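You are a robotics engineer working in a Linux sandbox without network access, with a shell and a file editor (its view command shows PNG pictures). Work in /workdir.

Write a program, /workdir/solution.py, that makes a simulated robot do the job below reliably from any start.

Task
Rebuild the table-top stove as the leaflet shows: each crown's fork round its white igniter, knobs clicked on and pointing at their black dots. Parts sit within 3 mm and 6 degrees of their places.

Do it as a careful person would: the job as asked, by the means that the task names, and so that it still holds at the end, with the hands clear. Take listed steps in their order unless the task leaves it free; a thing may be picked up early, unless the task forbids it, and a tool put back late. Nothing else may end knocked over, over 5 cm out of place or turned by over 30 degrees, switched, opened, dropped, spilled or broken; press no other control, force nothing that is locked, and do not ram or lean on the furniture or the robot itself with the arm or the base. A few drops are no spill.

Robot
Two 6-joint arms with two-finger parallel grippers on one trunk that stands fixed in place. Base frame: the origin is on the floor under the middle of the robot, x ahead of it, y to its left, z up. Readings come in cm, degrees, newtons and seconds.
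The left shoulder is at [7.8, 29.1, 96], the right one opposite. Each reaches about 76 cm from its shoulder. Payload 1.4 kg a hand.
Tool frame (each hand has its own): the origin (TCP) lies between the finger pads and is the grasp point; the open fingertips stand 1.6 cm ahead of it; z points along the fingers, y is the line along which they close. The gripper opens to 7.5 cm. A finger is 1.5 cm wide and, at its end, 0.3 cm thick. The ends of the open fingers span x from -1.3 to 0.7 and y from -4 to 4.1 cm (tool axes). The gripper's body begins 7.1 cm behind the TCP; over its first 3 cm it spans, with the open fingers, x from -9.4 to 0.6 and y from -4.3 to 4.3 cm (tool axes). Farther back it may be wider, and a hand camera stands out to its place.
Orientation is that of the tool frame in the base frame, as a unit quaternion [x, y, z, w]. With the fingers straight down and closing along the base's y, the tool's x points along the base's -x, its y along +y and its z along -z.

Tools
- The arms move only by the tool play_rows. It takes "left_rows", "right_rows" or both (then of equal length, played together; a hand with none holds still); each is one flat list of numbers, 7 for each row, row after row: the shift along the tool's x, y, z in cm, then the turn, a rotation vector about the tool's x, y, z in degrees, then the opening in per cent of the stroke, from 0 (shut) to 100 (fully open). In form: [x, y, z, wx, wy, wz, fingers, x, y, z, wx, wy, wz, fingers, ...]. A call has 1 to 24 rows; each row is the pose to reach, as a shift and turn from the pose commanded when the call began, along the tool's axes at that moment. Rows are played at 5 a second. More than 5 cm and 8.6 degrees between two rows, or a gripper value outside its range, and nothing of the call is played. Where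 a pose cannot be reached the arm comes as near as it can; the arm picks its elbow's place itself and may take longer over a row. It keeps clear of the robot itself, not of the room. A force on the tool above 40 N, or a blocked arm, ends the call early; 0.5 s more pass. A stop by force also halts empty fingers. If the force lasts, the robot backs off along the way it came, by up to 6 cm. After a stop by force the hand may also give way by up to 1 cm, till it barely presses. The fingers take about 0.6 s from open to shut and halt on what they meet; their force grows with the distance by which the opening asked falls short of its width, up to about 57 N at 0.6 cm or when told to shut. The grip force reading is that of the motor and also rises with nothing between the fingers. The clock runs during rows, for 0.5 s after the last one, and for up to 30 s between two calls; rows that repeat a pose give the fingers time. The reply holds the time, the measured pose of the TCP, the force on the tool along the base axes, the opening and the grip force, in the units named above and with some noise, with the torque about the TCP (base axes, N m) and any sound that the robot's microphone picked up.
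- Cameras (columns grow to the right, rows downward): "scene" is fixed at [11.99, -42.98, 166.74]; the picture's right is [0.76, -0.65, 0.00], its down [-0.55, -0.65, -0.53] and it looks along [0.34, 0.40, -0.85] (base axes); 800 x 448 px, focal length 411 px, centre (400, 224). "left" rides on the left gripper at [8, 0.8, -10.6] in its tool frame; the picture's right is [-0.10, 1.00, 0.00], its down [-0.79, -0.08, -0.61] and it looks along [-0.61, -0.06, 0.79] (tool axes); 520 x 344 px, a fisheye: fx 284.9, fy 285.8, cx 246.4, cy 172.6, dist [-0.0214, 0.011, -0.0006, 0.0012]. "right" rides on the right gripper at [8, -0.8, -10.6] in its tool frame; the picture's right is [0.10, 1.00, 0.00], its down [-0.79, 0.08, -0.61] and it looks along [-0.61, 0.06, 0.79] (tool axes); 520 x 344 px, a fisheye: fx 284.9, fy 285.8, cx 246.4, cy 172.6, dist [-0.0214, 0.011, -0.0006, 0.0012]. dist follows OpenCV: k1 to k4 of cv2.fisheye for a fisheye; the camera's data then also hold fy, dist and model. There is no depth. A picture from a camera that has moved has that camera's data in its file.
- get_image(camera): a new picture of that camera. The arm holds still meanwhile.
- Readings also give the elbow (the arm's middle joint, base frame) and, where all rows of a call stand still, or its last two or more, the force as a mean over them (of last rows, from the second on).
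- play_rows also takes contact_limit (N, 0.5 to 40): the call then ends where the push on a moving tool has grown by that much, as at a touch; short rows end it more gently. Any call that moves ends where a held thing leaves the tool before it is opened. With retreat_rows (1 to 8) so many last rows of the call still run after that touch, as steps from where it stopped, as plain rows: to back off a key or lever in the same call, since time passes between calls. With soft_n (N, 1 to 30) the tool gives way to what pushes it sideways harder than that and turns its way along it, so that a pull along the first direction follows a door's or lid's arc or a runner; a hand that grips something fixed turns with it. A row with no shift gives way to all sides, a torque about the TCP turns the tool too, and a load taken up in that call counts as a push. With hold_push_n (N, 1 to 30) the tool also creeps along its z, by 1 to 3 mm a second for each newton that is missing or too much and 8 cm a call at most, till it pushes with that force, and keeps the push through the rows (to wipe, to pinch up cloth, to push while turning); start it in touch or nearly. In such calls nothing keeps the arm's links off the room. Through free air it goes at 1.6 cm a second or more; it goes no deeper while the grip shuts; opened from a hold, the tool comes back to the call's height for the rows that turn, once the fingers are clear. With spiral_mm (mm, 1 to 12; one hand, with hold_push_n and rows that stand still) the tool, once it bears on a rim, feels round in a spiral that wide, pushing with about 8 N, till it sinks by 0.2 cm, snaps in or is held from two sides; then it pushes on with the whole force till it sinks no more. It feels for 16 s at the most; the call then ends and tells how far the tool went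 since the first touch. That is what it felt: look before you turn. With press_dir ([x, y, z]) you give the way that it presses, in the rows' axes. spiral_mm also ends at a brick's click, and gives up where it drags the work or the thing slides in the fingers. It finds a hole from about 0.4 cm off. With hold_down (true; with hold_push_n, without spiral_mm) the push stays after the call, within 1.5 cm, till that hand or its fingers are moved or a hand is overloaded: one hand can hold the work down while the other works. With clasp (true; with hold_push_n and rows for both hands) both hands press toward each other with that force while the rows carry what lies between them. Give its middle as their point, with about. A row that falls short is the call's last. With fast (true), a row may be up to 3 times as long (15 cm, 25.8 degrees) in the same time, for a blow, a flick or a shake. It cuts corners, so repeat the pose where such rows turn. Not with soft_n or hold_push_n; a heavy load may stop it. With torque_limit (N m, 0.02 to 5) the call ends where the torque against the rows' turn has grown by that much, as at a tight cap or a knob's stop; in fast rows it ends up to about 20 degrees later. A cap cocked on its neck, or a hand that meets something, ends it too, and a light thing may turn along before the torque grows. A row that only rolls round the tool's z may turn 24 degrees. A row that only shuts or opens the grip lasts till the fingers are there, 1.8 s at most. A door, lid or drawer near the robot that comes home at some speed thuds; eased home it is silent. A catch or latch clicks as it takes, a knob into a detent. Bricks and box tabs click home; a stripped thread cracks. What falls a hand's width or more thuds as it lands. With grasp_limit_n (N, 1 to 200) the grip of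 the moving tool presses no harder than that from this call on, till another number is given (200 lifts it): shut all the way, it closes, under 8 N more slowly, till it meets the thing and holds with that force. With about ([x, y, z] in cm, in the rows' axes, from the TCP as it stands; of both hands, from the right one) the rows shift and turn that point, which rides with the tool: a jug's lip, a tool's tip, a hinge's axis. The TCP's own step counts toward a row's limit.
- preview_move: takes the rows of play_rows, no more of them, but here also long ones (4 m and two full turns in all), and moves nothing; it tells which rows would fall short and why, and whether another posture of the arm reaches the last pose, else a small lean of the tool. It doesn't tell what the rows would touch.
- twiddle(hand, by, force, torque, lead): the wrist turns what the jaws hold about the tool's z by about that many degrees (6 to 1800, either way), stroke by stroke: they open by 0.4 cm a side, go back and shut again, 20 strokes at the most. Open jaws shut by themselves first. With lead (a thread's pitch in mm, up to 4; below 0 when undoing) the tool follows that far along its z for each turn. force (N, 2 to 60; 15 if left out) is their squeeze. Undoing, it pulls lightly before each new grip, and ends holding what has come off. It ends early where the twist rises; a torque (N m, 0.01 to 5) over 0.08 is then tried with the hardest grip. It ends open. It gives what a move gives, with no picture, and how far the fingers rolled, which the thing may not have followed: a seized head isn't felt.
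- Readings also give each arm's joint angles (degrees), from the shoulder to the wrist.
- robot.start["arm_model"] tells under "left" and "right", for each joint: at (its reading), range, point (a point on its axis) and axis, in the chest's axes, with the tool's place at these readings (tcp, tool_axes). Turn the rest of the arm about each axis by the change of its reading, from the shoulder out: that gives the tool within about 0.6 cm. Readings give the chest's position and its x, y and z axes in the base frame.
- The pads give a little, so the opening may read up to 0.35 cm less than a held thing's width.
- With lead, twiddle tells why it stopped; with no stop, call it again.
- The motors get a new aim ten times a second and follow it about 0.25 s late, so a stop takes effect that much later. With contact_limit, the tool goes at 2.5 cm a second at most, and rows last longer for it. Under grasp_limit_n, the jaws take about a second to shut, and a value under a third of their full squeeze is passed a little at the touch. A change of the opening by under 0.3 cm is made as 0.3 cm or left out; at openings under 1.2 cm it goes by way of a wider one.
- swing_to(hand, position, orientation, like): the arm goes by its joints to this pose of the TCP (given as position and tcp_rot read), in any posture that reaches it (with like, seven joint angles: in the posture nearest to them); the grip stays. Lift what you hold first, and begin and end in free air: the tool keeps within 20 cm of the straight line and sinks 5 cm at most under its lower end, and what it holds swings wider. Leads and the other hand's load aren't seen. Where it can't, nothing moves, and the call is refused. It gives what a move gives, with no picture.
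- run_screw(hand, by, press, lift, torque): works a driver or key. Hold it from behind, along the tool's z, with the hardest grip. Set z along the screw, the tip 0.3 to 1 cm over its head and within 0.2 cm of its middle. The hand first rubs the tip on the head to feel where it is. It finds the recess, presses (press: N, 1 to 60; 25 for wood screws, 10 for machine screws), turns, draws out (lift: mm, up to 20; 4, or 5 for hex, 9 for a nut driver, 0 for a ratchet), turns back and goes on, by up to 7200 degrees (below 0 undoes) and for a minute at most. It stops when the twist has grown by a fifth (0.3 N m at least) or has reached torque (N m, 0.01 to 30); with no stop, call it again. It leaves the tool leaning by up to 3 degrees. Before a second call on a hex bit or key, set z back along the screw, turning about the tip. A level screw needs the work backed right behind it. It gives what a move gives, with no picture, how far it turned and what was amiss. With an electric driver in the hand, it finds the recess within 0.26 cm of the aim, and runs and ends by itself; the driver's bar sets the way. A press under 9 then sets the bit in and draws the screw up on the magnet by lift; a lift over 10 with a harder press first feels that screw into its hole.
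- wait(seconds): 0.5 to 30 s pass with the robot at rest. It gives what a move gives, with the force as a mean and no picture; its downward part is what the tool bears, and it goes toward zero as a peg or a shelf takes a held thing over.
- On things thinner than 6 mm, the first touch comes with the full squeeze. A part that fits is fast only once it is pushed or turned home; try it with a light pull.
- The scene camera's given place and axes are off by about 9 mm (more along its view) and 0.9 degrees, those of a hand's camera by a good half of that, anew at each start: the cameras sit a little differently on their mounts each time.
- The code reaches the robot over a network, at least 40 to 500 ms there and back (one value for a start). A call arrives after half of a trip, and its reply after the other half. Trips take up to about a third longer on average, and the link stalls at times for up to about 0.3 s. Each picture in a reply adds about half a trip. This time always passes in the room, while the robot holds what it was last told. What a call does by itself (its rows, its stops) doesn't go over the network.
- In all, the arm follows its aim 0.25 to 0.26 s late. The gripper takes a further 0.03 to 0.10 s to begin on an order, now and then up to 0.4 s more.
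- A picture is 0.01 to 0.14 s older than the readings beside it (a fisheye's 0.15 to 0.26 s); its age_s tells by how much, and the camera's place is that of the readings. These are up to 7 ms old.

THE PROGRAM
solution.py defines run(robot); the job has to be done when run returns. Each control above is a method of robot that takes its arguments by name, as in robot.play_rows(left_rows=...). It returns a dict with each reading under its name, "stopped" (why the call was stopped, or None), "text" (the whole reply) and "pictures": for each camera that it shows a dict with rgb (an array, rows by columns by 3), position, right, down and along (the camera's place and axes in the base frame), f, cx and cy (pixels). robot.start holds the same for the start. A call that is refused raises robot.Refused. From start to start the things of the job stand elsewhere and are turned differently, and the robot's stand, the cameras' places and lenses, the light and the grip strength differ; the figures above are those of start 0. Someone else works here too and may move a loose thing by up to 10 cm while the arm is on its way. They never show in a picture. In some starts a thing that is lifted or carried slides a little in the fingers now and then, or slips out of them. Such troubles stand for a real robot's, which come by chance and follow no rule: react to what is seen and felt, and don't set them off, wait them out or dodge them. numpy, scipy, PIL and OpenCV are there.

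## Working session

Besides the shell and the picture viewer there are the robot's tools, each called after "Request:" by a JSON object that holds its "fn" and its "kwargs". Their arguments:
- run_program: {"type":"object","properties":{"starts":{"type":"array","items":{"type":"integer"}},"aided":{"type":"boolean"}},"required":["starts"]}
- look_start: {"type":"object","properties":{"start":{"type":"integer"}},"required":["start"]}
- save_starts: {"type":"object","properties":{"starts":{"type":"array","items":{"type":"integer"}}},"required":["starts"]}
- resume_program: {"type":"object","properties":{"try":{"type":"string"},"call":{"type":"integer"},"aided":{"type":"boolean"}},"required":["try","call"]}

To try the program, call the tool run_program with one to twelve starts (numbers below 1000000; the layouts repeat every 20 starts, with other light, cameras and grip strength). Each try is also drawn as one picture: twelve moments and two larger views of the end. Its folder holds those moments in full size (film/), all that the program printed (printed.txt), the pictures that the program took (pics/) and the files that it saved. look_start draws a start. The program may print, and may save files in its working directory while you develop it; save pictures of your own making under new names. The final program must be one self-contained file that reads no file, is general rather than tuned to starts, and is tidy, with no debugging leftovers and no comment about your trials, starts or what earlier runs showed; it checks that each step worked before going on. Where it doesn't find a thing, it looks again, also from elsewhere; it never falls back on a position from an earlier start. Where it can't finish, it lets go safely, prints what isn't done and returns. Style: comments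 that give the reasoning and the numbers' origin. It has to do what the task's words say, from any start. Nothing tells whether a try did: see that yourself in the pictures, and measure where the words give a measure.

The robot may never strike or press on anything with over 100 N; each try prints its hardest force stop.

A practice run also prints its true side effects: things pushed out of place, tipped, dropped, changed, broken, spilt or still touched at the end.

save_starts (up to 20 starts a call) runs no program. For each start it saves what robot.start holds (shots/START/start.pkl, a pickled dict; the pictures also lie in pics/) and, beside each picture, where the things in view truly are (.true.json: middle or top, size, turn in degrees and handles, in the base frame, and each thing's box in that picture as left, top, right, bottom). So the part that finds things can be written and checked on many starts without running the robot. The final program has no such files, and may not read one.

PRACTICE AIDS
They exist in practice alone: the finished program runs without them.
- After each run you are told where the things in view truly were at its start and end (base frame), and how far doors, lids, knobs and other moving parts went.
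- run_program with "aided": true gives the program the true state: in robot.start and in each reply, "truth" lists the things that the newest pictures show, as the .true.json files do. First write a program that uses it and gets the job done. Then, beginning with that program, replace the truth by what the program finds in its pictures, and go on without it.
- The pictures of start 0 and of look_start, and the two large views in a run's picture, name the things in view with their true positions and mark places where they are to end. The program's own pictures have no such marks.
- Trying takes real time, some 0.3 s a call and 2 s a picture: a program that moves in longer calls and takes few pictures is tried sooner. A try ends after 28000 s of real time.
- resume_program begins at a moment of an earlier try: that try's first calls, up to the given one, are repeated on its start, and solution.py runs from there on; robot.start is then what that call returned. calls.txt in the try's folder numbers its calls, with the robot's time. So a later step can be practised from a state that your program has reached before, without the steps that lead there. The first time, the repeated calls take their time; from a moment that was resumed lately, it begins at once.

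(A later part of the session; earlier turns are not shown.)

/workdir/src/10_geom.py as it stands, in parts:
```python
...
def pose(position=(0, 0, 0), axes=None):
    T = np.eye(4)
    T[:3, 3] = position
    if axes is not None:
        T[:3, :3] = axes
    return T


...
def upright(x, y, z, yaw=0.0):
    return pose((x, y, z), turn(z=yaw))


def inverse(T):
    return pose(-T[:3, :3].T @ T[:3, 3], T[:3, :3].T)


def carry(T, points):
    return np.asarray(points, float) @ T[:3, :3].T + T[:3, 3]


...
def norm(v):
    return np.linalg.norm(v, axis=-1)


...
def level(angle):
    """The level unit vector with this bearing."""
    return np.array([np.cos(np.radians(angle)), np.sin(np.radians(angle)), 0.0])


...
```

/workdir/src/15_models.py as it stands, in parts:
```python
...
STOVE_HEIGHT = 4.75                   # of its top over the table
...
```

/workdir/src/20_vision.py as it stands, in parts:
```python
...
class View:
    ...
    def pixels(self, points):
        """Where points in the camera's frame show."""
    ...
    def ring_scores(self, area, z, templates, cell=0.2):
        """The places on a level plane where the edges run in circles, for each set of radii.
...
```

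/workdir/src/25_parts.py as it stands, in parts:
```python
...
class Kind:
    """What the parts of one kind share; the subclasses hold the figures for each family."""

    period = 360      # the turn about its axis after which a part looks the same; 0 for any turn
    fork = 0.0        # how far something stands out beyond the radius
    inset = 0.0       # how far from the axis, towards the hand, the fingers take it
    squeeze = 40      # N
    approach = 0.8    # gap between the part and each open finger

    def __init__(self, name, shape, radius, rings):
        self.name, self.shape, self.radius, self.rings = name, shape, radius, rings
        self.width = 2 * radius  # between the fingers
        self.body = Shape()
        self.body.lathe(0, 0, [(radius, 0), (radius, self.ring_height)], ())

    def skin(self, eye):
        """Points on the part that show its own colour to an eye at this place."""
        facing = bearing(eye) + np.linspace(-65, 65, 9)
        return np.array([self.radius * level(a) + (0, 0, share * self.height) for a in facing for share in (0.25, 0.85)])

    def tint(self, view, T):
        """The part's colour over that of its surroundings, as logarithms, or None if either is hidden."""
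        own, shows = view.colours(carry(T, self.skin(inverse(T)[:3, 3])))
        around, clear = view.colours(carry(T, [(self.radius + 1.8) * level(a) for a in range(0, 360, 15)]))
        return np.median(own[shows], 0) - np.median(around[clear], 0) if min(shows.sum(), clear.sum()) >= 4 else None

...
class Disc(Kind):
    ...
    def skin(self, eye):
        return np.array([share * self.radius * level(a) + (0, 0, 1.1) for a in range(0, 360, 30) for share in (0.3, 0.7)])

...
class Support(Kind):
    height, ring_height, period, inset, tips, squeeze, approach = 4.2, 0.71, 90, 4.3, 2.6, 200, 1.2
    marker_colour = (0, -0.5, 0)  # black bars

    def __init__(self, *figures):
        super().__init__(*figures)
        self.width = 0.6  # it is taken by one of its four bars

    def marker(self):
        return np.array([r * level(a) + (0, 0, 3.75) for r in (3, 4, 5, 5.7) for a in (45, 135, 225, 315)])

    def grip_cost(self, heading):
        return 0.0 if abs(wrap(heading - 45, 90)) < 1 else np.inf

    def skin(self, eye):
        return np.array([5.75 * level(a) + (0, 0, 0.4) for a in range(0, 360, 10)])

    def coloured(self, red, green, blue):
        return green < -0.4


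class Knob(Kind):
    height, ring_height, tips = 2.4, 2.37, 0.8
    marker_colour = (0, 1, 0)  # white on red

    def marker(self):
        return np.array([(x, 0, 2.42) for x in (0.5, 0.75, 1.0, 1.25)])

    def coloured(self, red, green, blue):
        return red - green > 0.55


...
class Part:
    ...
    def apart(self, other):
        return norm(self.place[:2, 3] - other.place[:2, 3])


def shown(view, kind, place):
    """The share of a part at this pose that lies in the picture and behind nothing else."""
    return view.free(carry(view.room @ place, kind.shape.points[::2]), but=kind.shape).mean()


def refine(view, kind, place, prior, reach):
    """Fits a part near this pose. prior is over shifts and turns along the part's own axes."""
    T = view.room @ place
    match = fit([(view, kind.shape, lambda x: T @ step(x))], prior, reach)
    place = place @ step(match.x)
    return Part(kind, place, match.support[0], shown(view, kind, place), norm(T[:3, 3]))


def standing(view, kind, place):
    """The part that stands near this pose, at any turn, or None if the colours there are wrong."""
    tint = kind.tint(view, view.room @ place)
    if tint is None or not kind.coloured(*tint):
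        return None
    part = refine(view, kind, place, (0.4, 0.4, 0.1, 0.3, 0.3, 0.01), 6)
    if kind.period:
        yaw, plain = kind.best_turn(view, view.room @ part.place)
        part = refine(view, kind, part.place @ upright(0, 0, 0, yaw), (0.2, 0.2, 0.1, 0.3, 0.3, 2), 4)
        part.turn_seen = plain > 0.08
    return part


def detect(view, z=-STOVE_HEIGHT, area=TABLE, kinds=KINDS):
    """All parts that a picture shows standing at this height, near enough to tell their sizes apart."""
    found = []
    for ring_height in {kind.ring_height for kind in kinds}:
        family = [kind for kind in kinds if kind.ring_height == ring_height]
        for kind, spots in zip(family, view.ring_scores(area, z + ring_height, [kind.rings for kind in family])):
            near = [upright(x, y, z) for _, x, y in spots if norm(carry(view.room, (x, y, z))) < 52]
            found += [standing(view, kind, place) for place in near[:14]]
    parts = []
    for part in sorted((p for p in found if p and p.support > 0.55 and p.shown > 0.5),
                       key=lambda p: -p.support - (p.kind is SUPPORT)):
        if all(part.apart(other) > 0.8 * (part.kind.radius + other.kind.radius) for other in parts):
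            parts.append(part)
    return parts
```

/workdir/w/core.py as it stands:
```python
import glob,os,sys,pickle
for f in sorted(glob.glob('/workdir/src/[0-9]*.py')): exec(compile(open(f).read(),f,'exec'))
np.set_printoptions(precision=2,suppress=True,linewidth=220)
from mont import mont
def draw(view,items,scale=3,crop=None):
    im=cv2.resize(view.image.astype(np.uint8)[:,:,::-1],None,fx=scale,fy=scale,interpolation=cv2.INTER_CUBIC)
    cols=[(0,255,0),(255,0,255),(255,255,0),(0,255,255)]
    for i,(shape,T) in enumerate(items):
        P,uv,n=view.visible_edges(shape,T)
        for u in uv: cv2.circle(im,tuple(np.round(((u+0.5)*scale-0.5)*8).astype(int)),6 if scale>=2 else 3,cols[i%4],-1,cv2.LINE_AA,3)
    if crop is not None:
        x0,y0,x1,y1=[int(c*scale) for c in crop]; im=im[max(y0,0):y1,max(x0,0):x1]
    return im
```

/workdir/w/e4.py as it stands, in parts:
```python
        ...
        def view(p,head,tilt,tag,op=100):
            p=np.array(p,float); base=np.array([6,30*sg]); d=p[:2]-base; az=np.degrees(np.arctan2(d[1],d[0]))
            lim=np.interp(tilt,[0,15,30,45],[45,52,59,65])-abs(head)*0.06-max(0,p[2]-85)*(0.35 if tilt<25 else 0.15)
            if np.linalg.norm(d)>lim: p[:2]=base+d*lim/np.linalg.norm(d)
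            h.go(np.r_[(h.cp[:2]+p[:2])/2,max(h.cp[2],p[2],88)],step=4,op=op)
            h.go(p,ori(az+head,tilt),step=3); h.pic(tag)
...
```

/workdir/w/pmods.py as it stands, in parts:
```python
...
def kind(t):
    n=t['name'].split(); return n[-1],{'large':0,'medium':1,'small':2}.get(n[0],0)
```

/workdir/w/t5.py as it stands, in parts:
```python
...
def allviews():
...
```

View /workdir/start0/pics/000_scene.png

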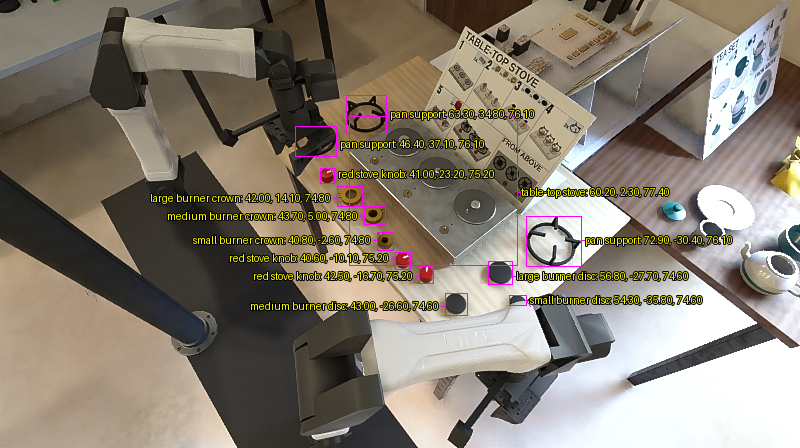

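```bash
cd /workdir/w && cat > t8.py <<'EOF'
from t5 import *
ims=[]
for v,tr in allviews():
    if v.key[2] not in('high','high2','v1','v8','v11','v12','v13','v15'): continue
    for t in tr:
        if not(t.kind in(SUPPORT,KNOB) and shown(v,t.kind,t.place)>.8 and norm((v.room@t.place)[:3,3])<48): continue
        k=t.kind
        sp=v.ring_scores(TABLE,-STOVE_HEIGHT+k.ring_height,[k.rings])[0]
        near=[(s,x,y) for s,x,y in sp if norm(carry(v.room,(x,y,-4.75)))<52]
        d=[norm(np.array([x,y])-t.place[:2,3]) for s,x,y in near]
        i=int(np.argmin(d)); p=standing(v,k,upright(*near[i][1:],-4.75))
        p0=standing(v,k,upright(*t.place[:3,3]))
        ok=p and p.support>.55 and p.apart(t)<1.2 and i<14
        if not ok or k is SUPPORT:
            print('ok  ' if ok else 'MISS',v.key,k.name,int(norm((v.room@t.place)[:3,3])),'rank',i,'d %.1f s %.2f'%(d[i],near[i][0]),k.tint(v,v.room@t.place),p and (round(p.support,2),round(p.apart(t),1)),p0 and (round(p0.support,2),round(p0.apart(t),1)))
        if not ok:
            u=v.pixels((v.room@t.place)[:3,3]); im=draw(v,[(k.shape,v.room@(p or t).place)],2,(u[0]-75,u[1]-75,u[0]+75,u[1]+75)); o=np.zeros((300,300,3),np.uint8); o[:im.shape[0],:im.shape[1]]=im[:300,:300]; ims.append(o)
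while len(ims)%5: ims.append(0*ims[0])
cv2.imwrite('a.png',np.vstack([np.hstack(ims[i:i+5]) for i in range(0,len(ims),5)]))
EOF
python t8.py
```

```text
ok   ('_start1', 'left', 'v1') pan support 36 rank 0 d 0.7 s 0.66 [-1.62 -1.56 -1.33] (np.float64(0.74), np.float64(0.1)) (np.float64(0.74), np.float64(0.1))
ok   ('_start1', 'left', 'v12') pan support 21 rank 1 d 0.2 s 0.33 [-1.39 -1.31 -1.2 ] (np.float64(0.74), np.float64(0.2)) (np.float64(0.74), np.float64(0.2))
ok   ('_start1', 'left', 'v13') pan support 30 rank 0 d 0.3 s 0.51 [-1.62 -1.6  -1.37] (np.float64(0.71), np.float64(0.2)) (np.float64(0.71), np.float64(0.2))
ok   ('_start1', 'left', 'v15') pan support 47 rank 0 d 0.7 s 0.72 [-1.57 -1.51 -1.34] (np.float64(0.64), np.float64(0.1)) (np.float64(0.64), np.float64(0.1))
ok   ('_start1', 'left', 'v15') pan support 34 rank 1 d 0.0 s 0.46 [-1.34 -1.26 -1.01] (np.float64(0.78), np.float64(0.1)) (np.float64(0.78), np.float64(0.1))
ok   ('_start1', 'right', 'v1') pan support 46 rank 0 d 1.5 s 0.68 [-1.7  -1.62 -1.46] (np.float64(0.7), np.float64(0.4)) (np.float64(0.73), np.float64(0.1))
MISS ('_start1', 'right', 'v13') pan support 38 rank 0 d 2.3 s 0.61 [-1.78 -1.7  -1.54] None (np.float64(0.64), np.float64(0.1))
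MISS ('start13', 'left', 'high') pan support 45 rank 0 d 0.7 s 0.52 [-1.49 -1.43 -1.23] (np.float64(0.39), np.float64(0.6)) (np.float64(0.69), np.float64(0.1))
ok   ('start13', 'left', 'v1') pan support 40 rank 0 d 1.2 s 0.72 [-1.68 -1.6  -1.41] (np.float64(0.72), np.float64(0.1)) (np.float64(0.73), np.float64(0.1))
ok   ('start13', 'left', 'v12') pan support 37 rank 0 d 1.5 s 0.61 [-1.63 -1.56 -1.36] (np.float64(0.56), np.float64(0.4)) (np.float64(0.68), np.float64(0.1))
ok   ('start13', 'left', 'v12') pan support 20 rank 1 d 0.2 s 0.30 [-1.46 -1.36 -1.13] (np.float64(0.72), np.float64(0.2)) (np.float64(0.72), np.float64(0.2))
ok   ('start13', 'left', 'v15') pan support 47 rank 0 d 0.9 s 0.73 [-1.57 -1.52 -1.33] (np.float64(0.6), np.float64(0.0)) (np.float64(0.6), np.float64(0.1))
ok   ('start13', 'left', 'v15') pan support 33 rank 1 d 0.1 s 0.53 [-1.33 -1.23 -1.01] (np.float64(0.75), np.float64(0.2)) (np.float64(0.75), np.float64(0.2))
MISS ('start13', 'right', 'v1') pan support 45 rank 0 d 2.7 s 0.61 [-0.96 -0.94 -0.89] None (np.float64(0.6), np.float64(0.3))
MISS ('_start2', 'left', 'high2') pan support 46 rank 0 d 0.8 s 0.74 [-1.51 -1.46 -1.27] (np.float64(0.51), np.float64(0.1)) (np.float64(0.51), np.float64(0.2))
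ok   ('_start2', 'left', 'v1') pan support 34 rank 0 d 0.8 s 0.72 [-1.59 -1.52 -1.29] (np.float64(0.6), np.float64(0.2)) (np.float64(0.61), np.float64(0.3))
MISS ('_start2', 'left', 'v12') pan support 33 rank 0 d 1.0 s 0.70 [-1.47 -1.37 -1.16] (np.float64(0.34), np.float64(0.4)) (np.float64(0.66), np.float64(0.3))
MISS ('_start2', 'left', 'v13') pan support 25 rank 0 d 1.1 s 0.53 [-1.56 -1.5  -1.27] None (np.float64(0.71), np.float64(0.4))
ok   ('_start2', 'left', 'v15') pan support 44 rank 0 d 0.6 s 0.73 [-1.42 -1.39 -1.35] (np.float64(0.64), np.float64(0.2)) (np.float64(0.64), np.float64(0.3))
ok   ('_start2', 'left', 'v15') pan support 33 rank 1 d 0.3 s 0.52 [-1.1  -1.09 -1.01] (np.float64(0.69), np.float64(0.3)) (np.float64(0.69), np.float64(0.3))
ok   ('_start2', 'right', 'v1') pan support 37 rank 0 d 1.4 s 0.70 [-1.13 -1.07 -0.95] (np.float64(0.73), np.float64(0.2)) (np.float64(0.76), np.float64(0.1))
ok   ('_start2', 'right', 'v15') pan support 47 rank 0 d 1.5 s 0.64 [-1.16 -1.09 -0.97] (np.float64(0.61), np.float64(0.5)) (np.float64(0.66), np.float64(0.2))
ok   ('_start4', 'left', 'v1') pan support 42 rank 0 d 1.0 s 0.67 [-1.42 -1.38 -1.16] (np.float64(0.59), np.float64(0.3)) (np.float64(0.59), np.float64(0.3))
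MISS ('_start4', 'left', 'v11') knob 21 rank 1 d 0.3 s 0.70 [-0.16 -0.89 -0.97] None (np.float64(0.78), np.float64(0.3))
ok   ('_start4', 'left', 'v12') pan support 20 rank 1 d 0.3 s 0.29 [-1.48 -1.33 -1.06] (np.float64(0.7), np.float64(0.1)) (np.float64(0.7), np.float64(0.1))
ok   ('_start4', 'left', 'v15') pan support 33 rank 1 d 0.1 s 0.46 [-1.38 -1.23 -1.02] (np.float64(0.73), np.float64(0.1)) (np.float64(0.73), np.float64(0.1))
MISS ('_start4', 'right', 'v1') pan support 42 rank 0 d 1.9 s 0.74 [-1.08 -1.05 -0.96] (np.float64(0.37), np.float64(1.6)) (np.float64(0.67), np.float64(0.3))
MISS ('_start4', 'right', 'v11') knob 24 rank 1 d 1.7 s 0.57 [-0.21 -1.22 -1.19] None (np.float64(0.81), np.float64(0.2))
ok   ('_start7', 'left', 'high') pan support 45 rank 0 d 0.5 s 0.62 [-1.62 -1.67 -1.6 ] (np.float64(0.77), np.float64(0.3)) (np.float64(0.78), np.float64(0.3))
ok   ('_start7', 'left', 'v1') pan support 33 rank 0 d 0.7 s 0.64 [-1.67 -1.65 -1.45] (np.float64(0.78), np.float64(0.2)) (np.float64(0.79), np.float64(0.2))
MISS ('_start7', 'left', 'v12') pan support 29 rank 0 d 0.8 s 0.52 [-1.73 -1.69 -1.5 ] (np.float64(0.33), np.float64(1.2)) (np.float64(0.81), np.float64(0.2))
ok   ('_start7', 'left', 'v13') pan support 22 rank 0 d 0.2 s 0.39 [-1.63 -1.59 -1.44] (np.float64(0.77), np.float64(0.2)) (np.float64(0.77), np.float64(0.2))
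ok   ('_start7', 'left', 'v15') pan support 41 rank 0 d 0.5 s 0.61 [-1.56 -1.53 -1.4 ] (np.float64(0.74), np.float64(0.2)) (np.float64(0.74), np.float64(0.2))
ok   ('_start7', 'right', 'v1') pan support 38 rank 0 d 1.1 s 0.74 [-1.25 -1.16 -1.04] (np.float64(0.59), np.float64(0.4)) (np.float64(0.62), np.float64(0.1))
ok   ('_start7', 'right', 'v12') pan support 37 rank 0 d 1.5 s 0.70 [-1.37 -1.25 -1.09] (np.float64(0.58), np.float64(0.4)) (np.float64(0.62), np.float64(0.2))
MISS ('_start7', 'right', 'v13') pan support 29 rank 0 d 2.2 s 0.52 [-1.44 -1.44 -1.4 ] None (np.float64(0.62), np.float64(0.2))
MISS ('_start7', 'right', 'v15') pan support 47 rank 0 d 1.4 s 0.71 [-0.95 -0.87 -0.71] (np.float64(0.52), np.float64(0.3)) (np.float64(0.52), np.float64(0.3))
ok   ('_start9', 'left', 'high') pan support 44 rank 0 d 0.4 s 0.61 [-1.36 -1.35 -1.24] (np.float64(0.65), np.float64(0.2)) (np.float64(0.65), np.float64(0.2))
MISS ('_start9', 'left', 'v1') pan support 37 rank 0 d 1.3 s 0.67 [-1.6  -1.51 -1.27] (np.float64(0.36), np.float64(0.8)) (np.float64(0.7), np.float64(0.1))
MISS ('_start9', 'left', 'v11') pan support 22 rank 0 d 1.1 s 0.32 [-1.39 -1.25 -1.  ] (np.float64(0.35), np.float64(0.8)) (np.float64(0.72), np.float64(0.1))
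ok   ('_start9', 'left', 'v12') pan support 32 rank 0 d 0.4 s 0.50 [-1.57 -1.5  -1.28] (np.float64(0.65), np.float64(0.2)) (np.float64(0.65), np.float64(0.2))
MISS ('_start9', 'left', 'v12') pan support 20 rank 1 d 1.0 s 0.34 [-1.43 -1.3  -1.05] (np.float64(0.3), np.float64(0.9)) (np.float64(0.71), np.float64(0.1))
MISS ('_start9', 'left', 'v13') pan support 24 rank 0 d 1.7 s 0.45 [-1.63 -1.6  -1.37] None (np.float64(0.67), np.float64(0.2))
ok   ('_start9', 'left', 'v15') pan support 43 rank 0 d 1.0 s 0.62 [-1.59 -1.54 -1.3 ] (np.float64(0.63), np.float64(0.0)) (np.float64(0.63), np.float64(0.1))
ok   ('_start9', 'left', 'v15') pan support 32 rank 1 d 0.2 s 0.52 [-1.45 -1.36 -1.1 ] (np.float64(0.73), np.float64(0.1)) (np.float64(0.73), np.float64(0.1))
MISS ('_start9', 'right', 'v1') pan support 39 rank 0 d 0.9 s 0.76 [-1.18 -1.11 -1.02] (np.float64(0.37), np.float64(0.6)) (np.float64(0.63), np.float64(0.1))
ok   ('_start9', 'right', 'v12') pan support 35 rank 0 d 1.1 s 0.70 [-1.41 -1.31 -1.16] (np.float64(0.62), np.float64(0.2)) (np.float64(0.62), np.float64(0.1))
MISS ('_start9', 'right', 'v15') pan support 45 rank 0 d 0.9 s 0.73 [-1.3  -1.22 -1.12] (np.float64(0.55), np.float64(0.1)) (np.float64(0.55), np.float64(0.1))
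```

View /workdir/w/a.png

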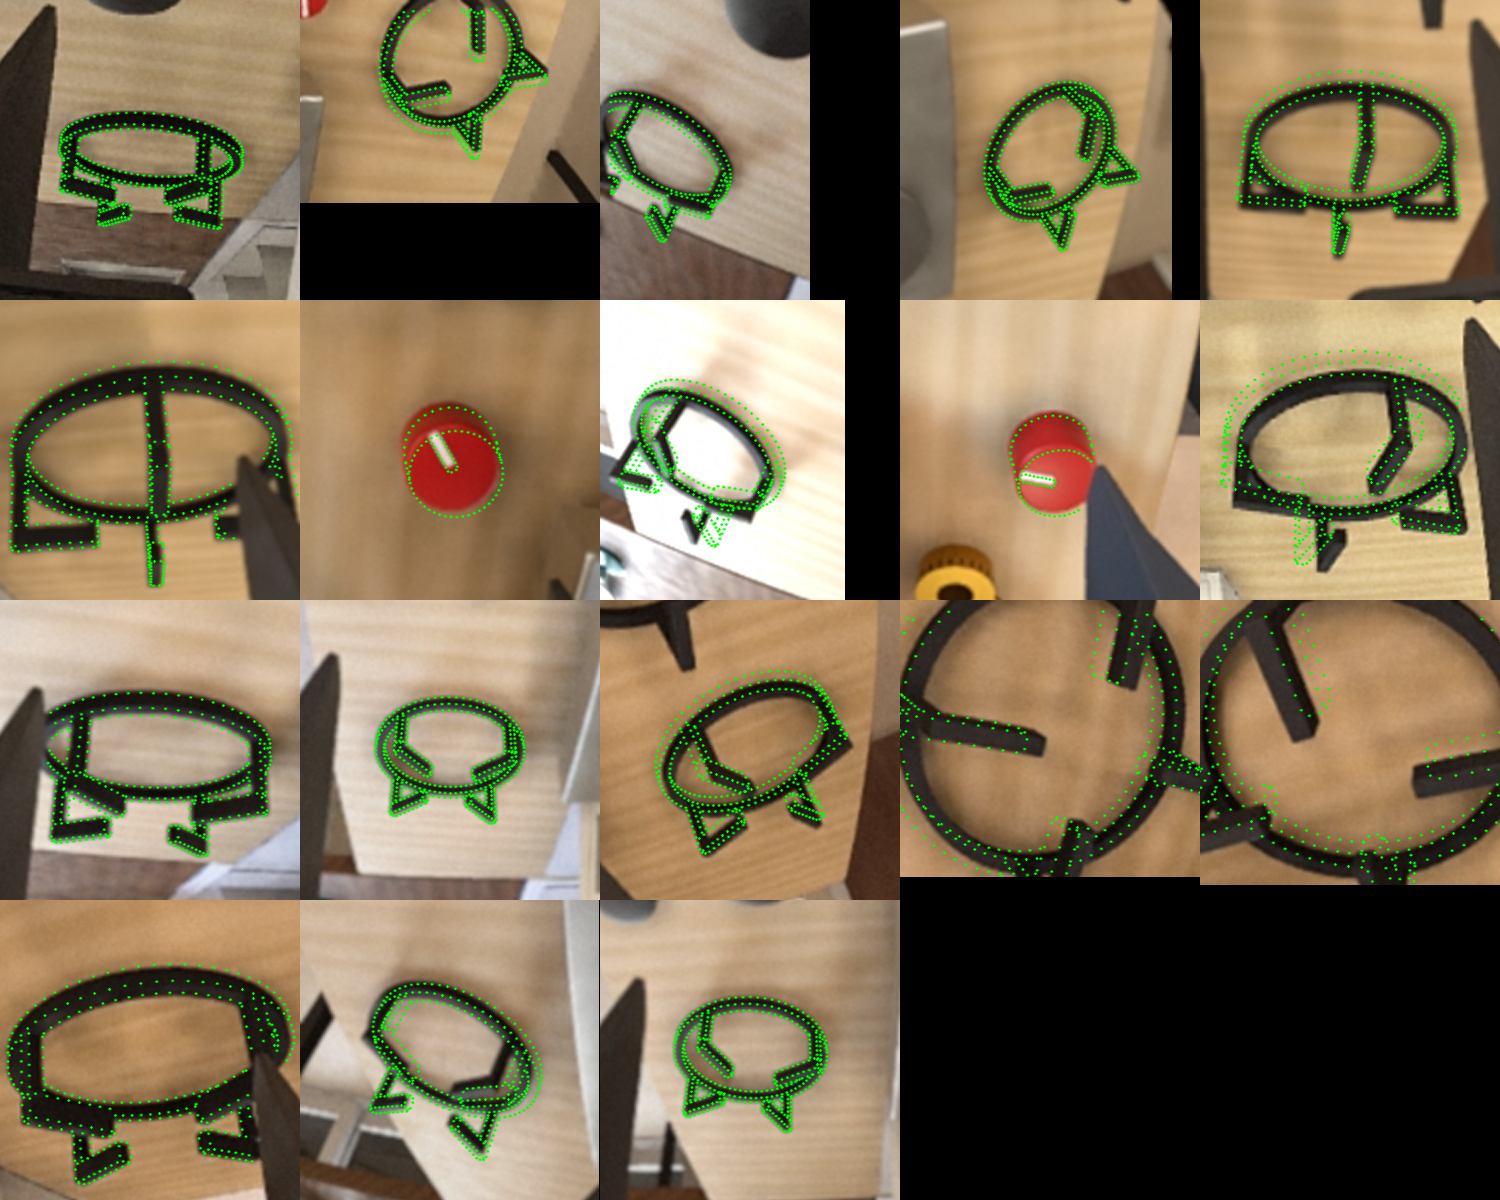

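```bash
cd /workdir && python - <<'EOF'
p='src/25_parts.py'; s=open(p).read()
s=s.replace('''        return np.array([self.radius * level(a) + (0, 0, share * self.height) for a in facing for share in (0.25, 0.85)])
''','''        return np.array([self.radius * level(a) + (0, 0, share * self.height) for a in facing for share in (0.2, 0.85)]
                        + [0.78 * self.radius * level(a) + (0, 0, self.height) for a in range(0, 360, 30)])

    def centred(self, view, place):
        """The place near this one at which the part's skin shows most of its own colour."""
        T = view.room @ place
        shifts = np.array([(x, y, 0) for x in np.arange(-8, 9) for y in np.arange(-8, 9)]) * self.stray / 8
        points = shifts[:, None] + self.skin(inverse(T)[:3, 3])
        colours, shows = view.colours(carry(T, points.reshape(-1, 3)))
        value = colours @ self.colour
        value = np.where(shows, value, np.median(value)).reshape(len(shifts), -1).mean(1)
        return place @ pose(shifts[np.argmax(value - 0.01 * norm(shifts))])
''')
s=s.replace('''    approach = 0.8    # gap between the part and each open finger
''','''    approach = 0.8    # gap between the part and each open finger
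    stray = 0.0       # how far from its axis the search for circles may put it
''')
s=s.replace('''    marker_colour = (0, -0.5, 0)  # black bars
''','''    stray, colour, marker_colour = 2.8, (0, -1, 0), (0, -0.5, 0)  # black all over
''')
s=s.replace('''    marker_colour = (0, 1, 0)  # white on red
''','''    stray, colour, marker_colour = 2.0, (1, -1, 0), (0, 1, 0)  # red, with a white mark
''')
s=s.replace('''    tint = kind.tint(view, view.room @ place)
    if tint is None''','''    if kind.stray:
        place = kind.centred(view, place)
    tint = kind.tint(view, view.room @ place)
    if tint is None''')
open(p,'w').write(s)
EOF
cd w && python t5.py
```

```text
miss ('_start1', 'right', 'high') knob 38 0.9
false ('_start1', 'right', 'v1') small disc pan support 7.8 0.62 0.75 51
false ('_start1', 'right', 'v1') small disc pan support 6.6 0.6 1.0 50
false ('_start1', 'right', 'v13') medium disc pan support 8.8 0.56 1.0 45
false ('start13', 'left', 'high') large disc medium disc 0.8 0.56 0.56 51
miss ('_start2', 'left', 'high2') pan support 46 1.0
false ('_start2', 'right', 'v13') small disc pan support 10.4 0.6 0.54 38
miss ('_start2', 'right', 'v15') knob 32 1.0
false ('_start4', 'right', 'v1') medium disc pan support 7.8 0.55 0.81 48
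miss ('_start4', 'right', 'v1') small disc 30 0.94
false ('_start4', 'right', 'v11') medium disc large disc 0.4 0.55 0.54 21
false ('_start7', 'left', 'v13') small disc pan support 17.9 0.55 0.77 37
miss ('_start7', 'right', 'v8') knob 20 1.0
miss ('_start7', 'right', 'v15') pan support 47 1.0
miss ('_start9', 'left', 'v13') pan support 24 0.9
miss ('_start9', 'right', 'v12') knob 19 0.92
miss ('_start9', 'right', 'v15') pan support 45 1.0
miss ('_start9', 'right', 'v15') knob 31 1.0
time/view 0.5460438396357283 [(('Crown', 'guess', '<12'), 1), (('Crown', 'guess', '<4'), 1), (('Crown', 'guess', '<40'), 4), (('Crown', 'guess', 'bad'), 17), (('Crown', 'seen', '<12'), 8), (('Crown', 'seen', '<4'), 103), (('Crown', 'seen', '<40'), 2), (('Disc', 'seen', '<4'), 70), (('Knob', 'seen', '<12'), 23), (('Knob', 'seen', '<4'), 49), (('Knob', 'seen', '<40'), 1), (('Support', 'seen', '<4'), 62), (('Support', 'seen', '<40'), 1)]
```

```bash
cd /workdir && python - <<'EOF'
p='src/25_parts.py'; s=open(p).read()
s=s.replace('''    if kind.stray:
        place = kind.centred(view, place)
    tint =''','''    tint =''')
s=s.replace('''            found += [standing(view, kind, place) for place in near[:14]]
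''','''            near = near[:14] + [kind.centred(view, place) for place in near[:6] if kind.stray]
            found += [standing(view, kind, place) for place in near]
''')
open(p,'w').write(s)
EOF
cd w && python t5.py; cat > t9.py <<'EOF'
from t5 import *
import collections
D=collections.defaultdict(list)
for v,tr in allviews():
    for t in tr:
        if shown(v,t.kind,t.place)>.8 and norm((v.room@t.place)[:3,3])<48:
            p=refine(v,t.kind,t.place,(0.3,0.3,.1,.3,.3,3),5)
            c=t.kind.tint(v,v.room@p.place)
            if c is not None: D[type(t.kind).__name__].append([c[0]-c[1],c[0]-c[2],c[1],p.support])
for k,a in D.items(): print(k,len(a)); print(np.percentile(a,[0,2,10,50,90,98,100],axis=0).T)
EOF
python t9.py
```

```text
false ('_start1', 'right', 'v1') small disc pan support 7.8 0.62 0.75 51
false ('_start1', 'right', 'v1') small disc pan support 6.6 0.6 1.0 50
false ('_start1', 'right', 'v13') medium disc pan support 8.8 0.56 1.0 45
false ('start13', 'left', 'high') large disc medium disc 0.8 0.56 0.56 51
miss ('_start2', 'left', 'high2') pan support 46 1.0
false ('_start2', 'right', 'v13') small disc pan support 10.4 0.6 0.54 38
false ('_start4', 'right', 'v1') medium disc pan support 7.8 0.55 0.81 48
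miss ('_start4', 'right', 'v1') small disc 30 0.94
false ('_start4', 'right', 'v11') medium disc large disc 0.4 0.55 0.54 21
false ('_start7', 'left', 'v13') small disc pan support 17.9 0.55 0.77 37
miss ('_start7', 'right', 'v15') pan support 47 1.0
miss ('_start9', 'left', 'v13') pan support 24 0.9
miss ('_start9', 'right', 'v15') pan support 45 1.0
time/view 0.5621196650251558 [(('Crown', 'guess', '<12'), 1), (('Crown', 'guess', '<4'), 1), (('Crown', 'guess', '<40'), 4), (('Crown', 'guess', 'bad'), 17), (('Crown', 'seen', '<12'), 8), (('Crown', 'seen', '<4'), 103), (('Crown', 'seen', '<40'), 2), (('Disc', 'seen', '<4'), 70), (('Knob', 'seen', '<12'), 21), (('Knob', 'seen', '<4'), 57), (('Knob', 'seen', '<40'), 3), (('Support', 'seen', '<4'), 62), (('Support', 'seen', '<40'), 1)]
Crown 197
[[ 0.06  0.08  0.11  0.16  0.21  0.23  0.26]
 [ 0.45  0.52  0.62  0.8   0.96  1.08  1.16]
 [-0.66 -0.63 -0.58 -0.46 -0.33 -0.13  0.08]
 [ 0.6   0.66  0.72  0.81  0.89  0.92  0.95]]
Knob 108
[[ 0.54  0.63  0.7   0.94  1.17  1.29  1.33]
 [ 0.46  0.6   0.7   0.91  1.11  1.25  1.35]
 [-1.58 -1.41 -1.32 -1.12 -0.92 -0.78 -0.45]
 [ 0.56  0.6   0.69  0.8   0.87  0.9   0.93]]
Support 76
[[-0.15 -0.13 -0.11 -0.08 -0.03  0.02  0.03]
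 [-0.43 -0.39 -0.36 -0.26 -0.15 -0.03 -0.  ]
 [-1.78 -1.75 -1.64 -1.44 -1.27 -1.2  -1.17]
 [ 0.51  0.53  0.61  0.7   0.77  0.81  0.82]]
Disc 68
[[-0.15 -0.15 -0.12 -0.08 -0.04 -0.02 -0.01]
 [-0.39 -0.37 -0.34 -0.22 -0.13 -0.1  -0.1 ]
 [-1.36 -1.31 -1.22 -0.79 -0.31 -0.21  0.01]
 [ 0.61  0.66  0.71  0.8   0.87  0.9   0.91]]
```

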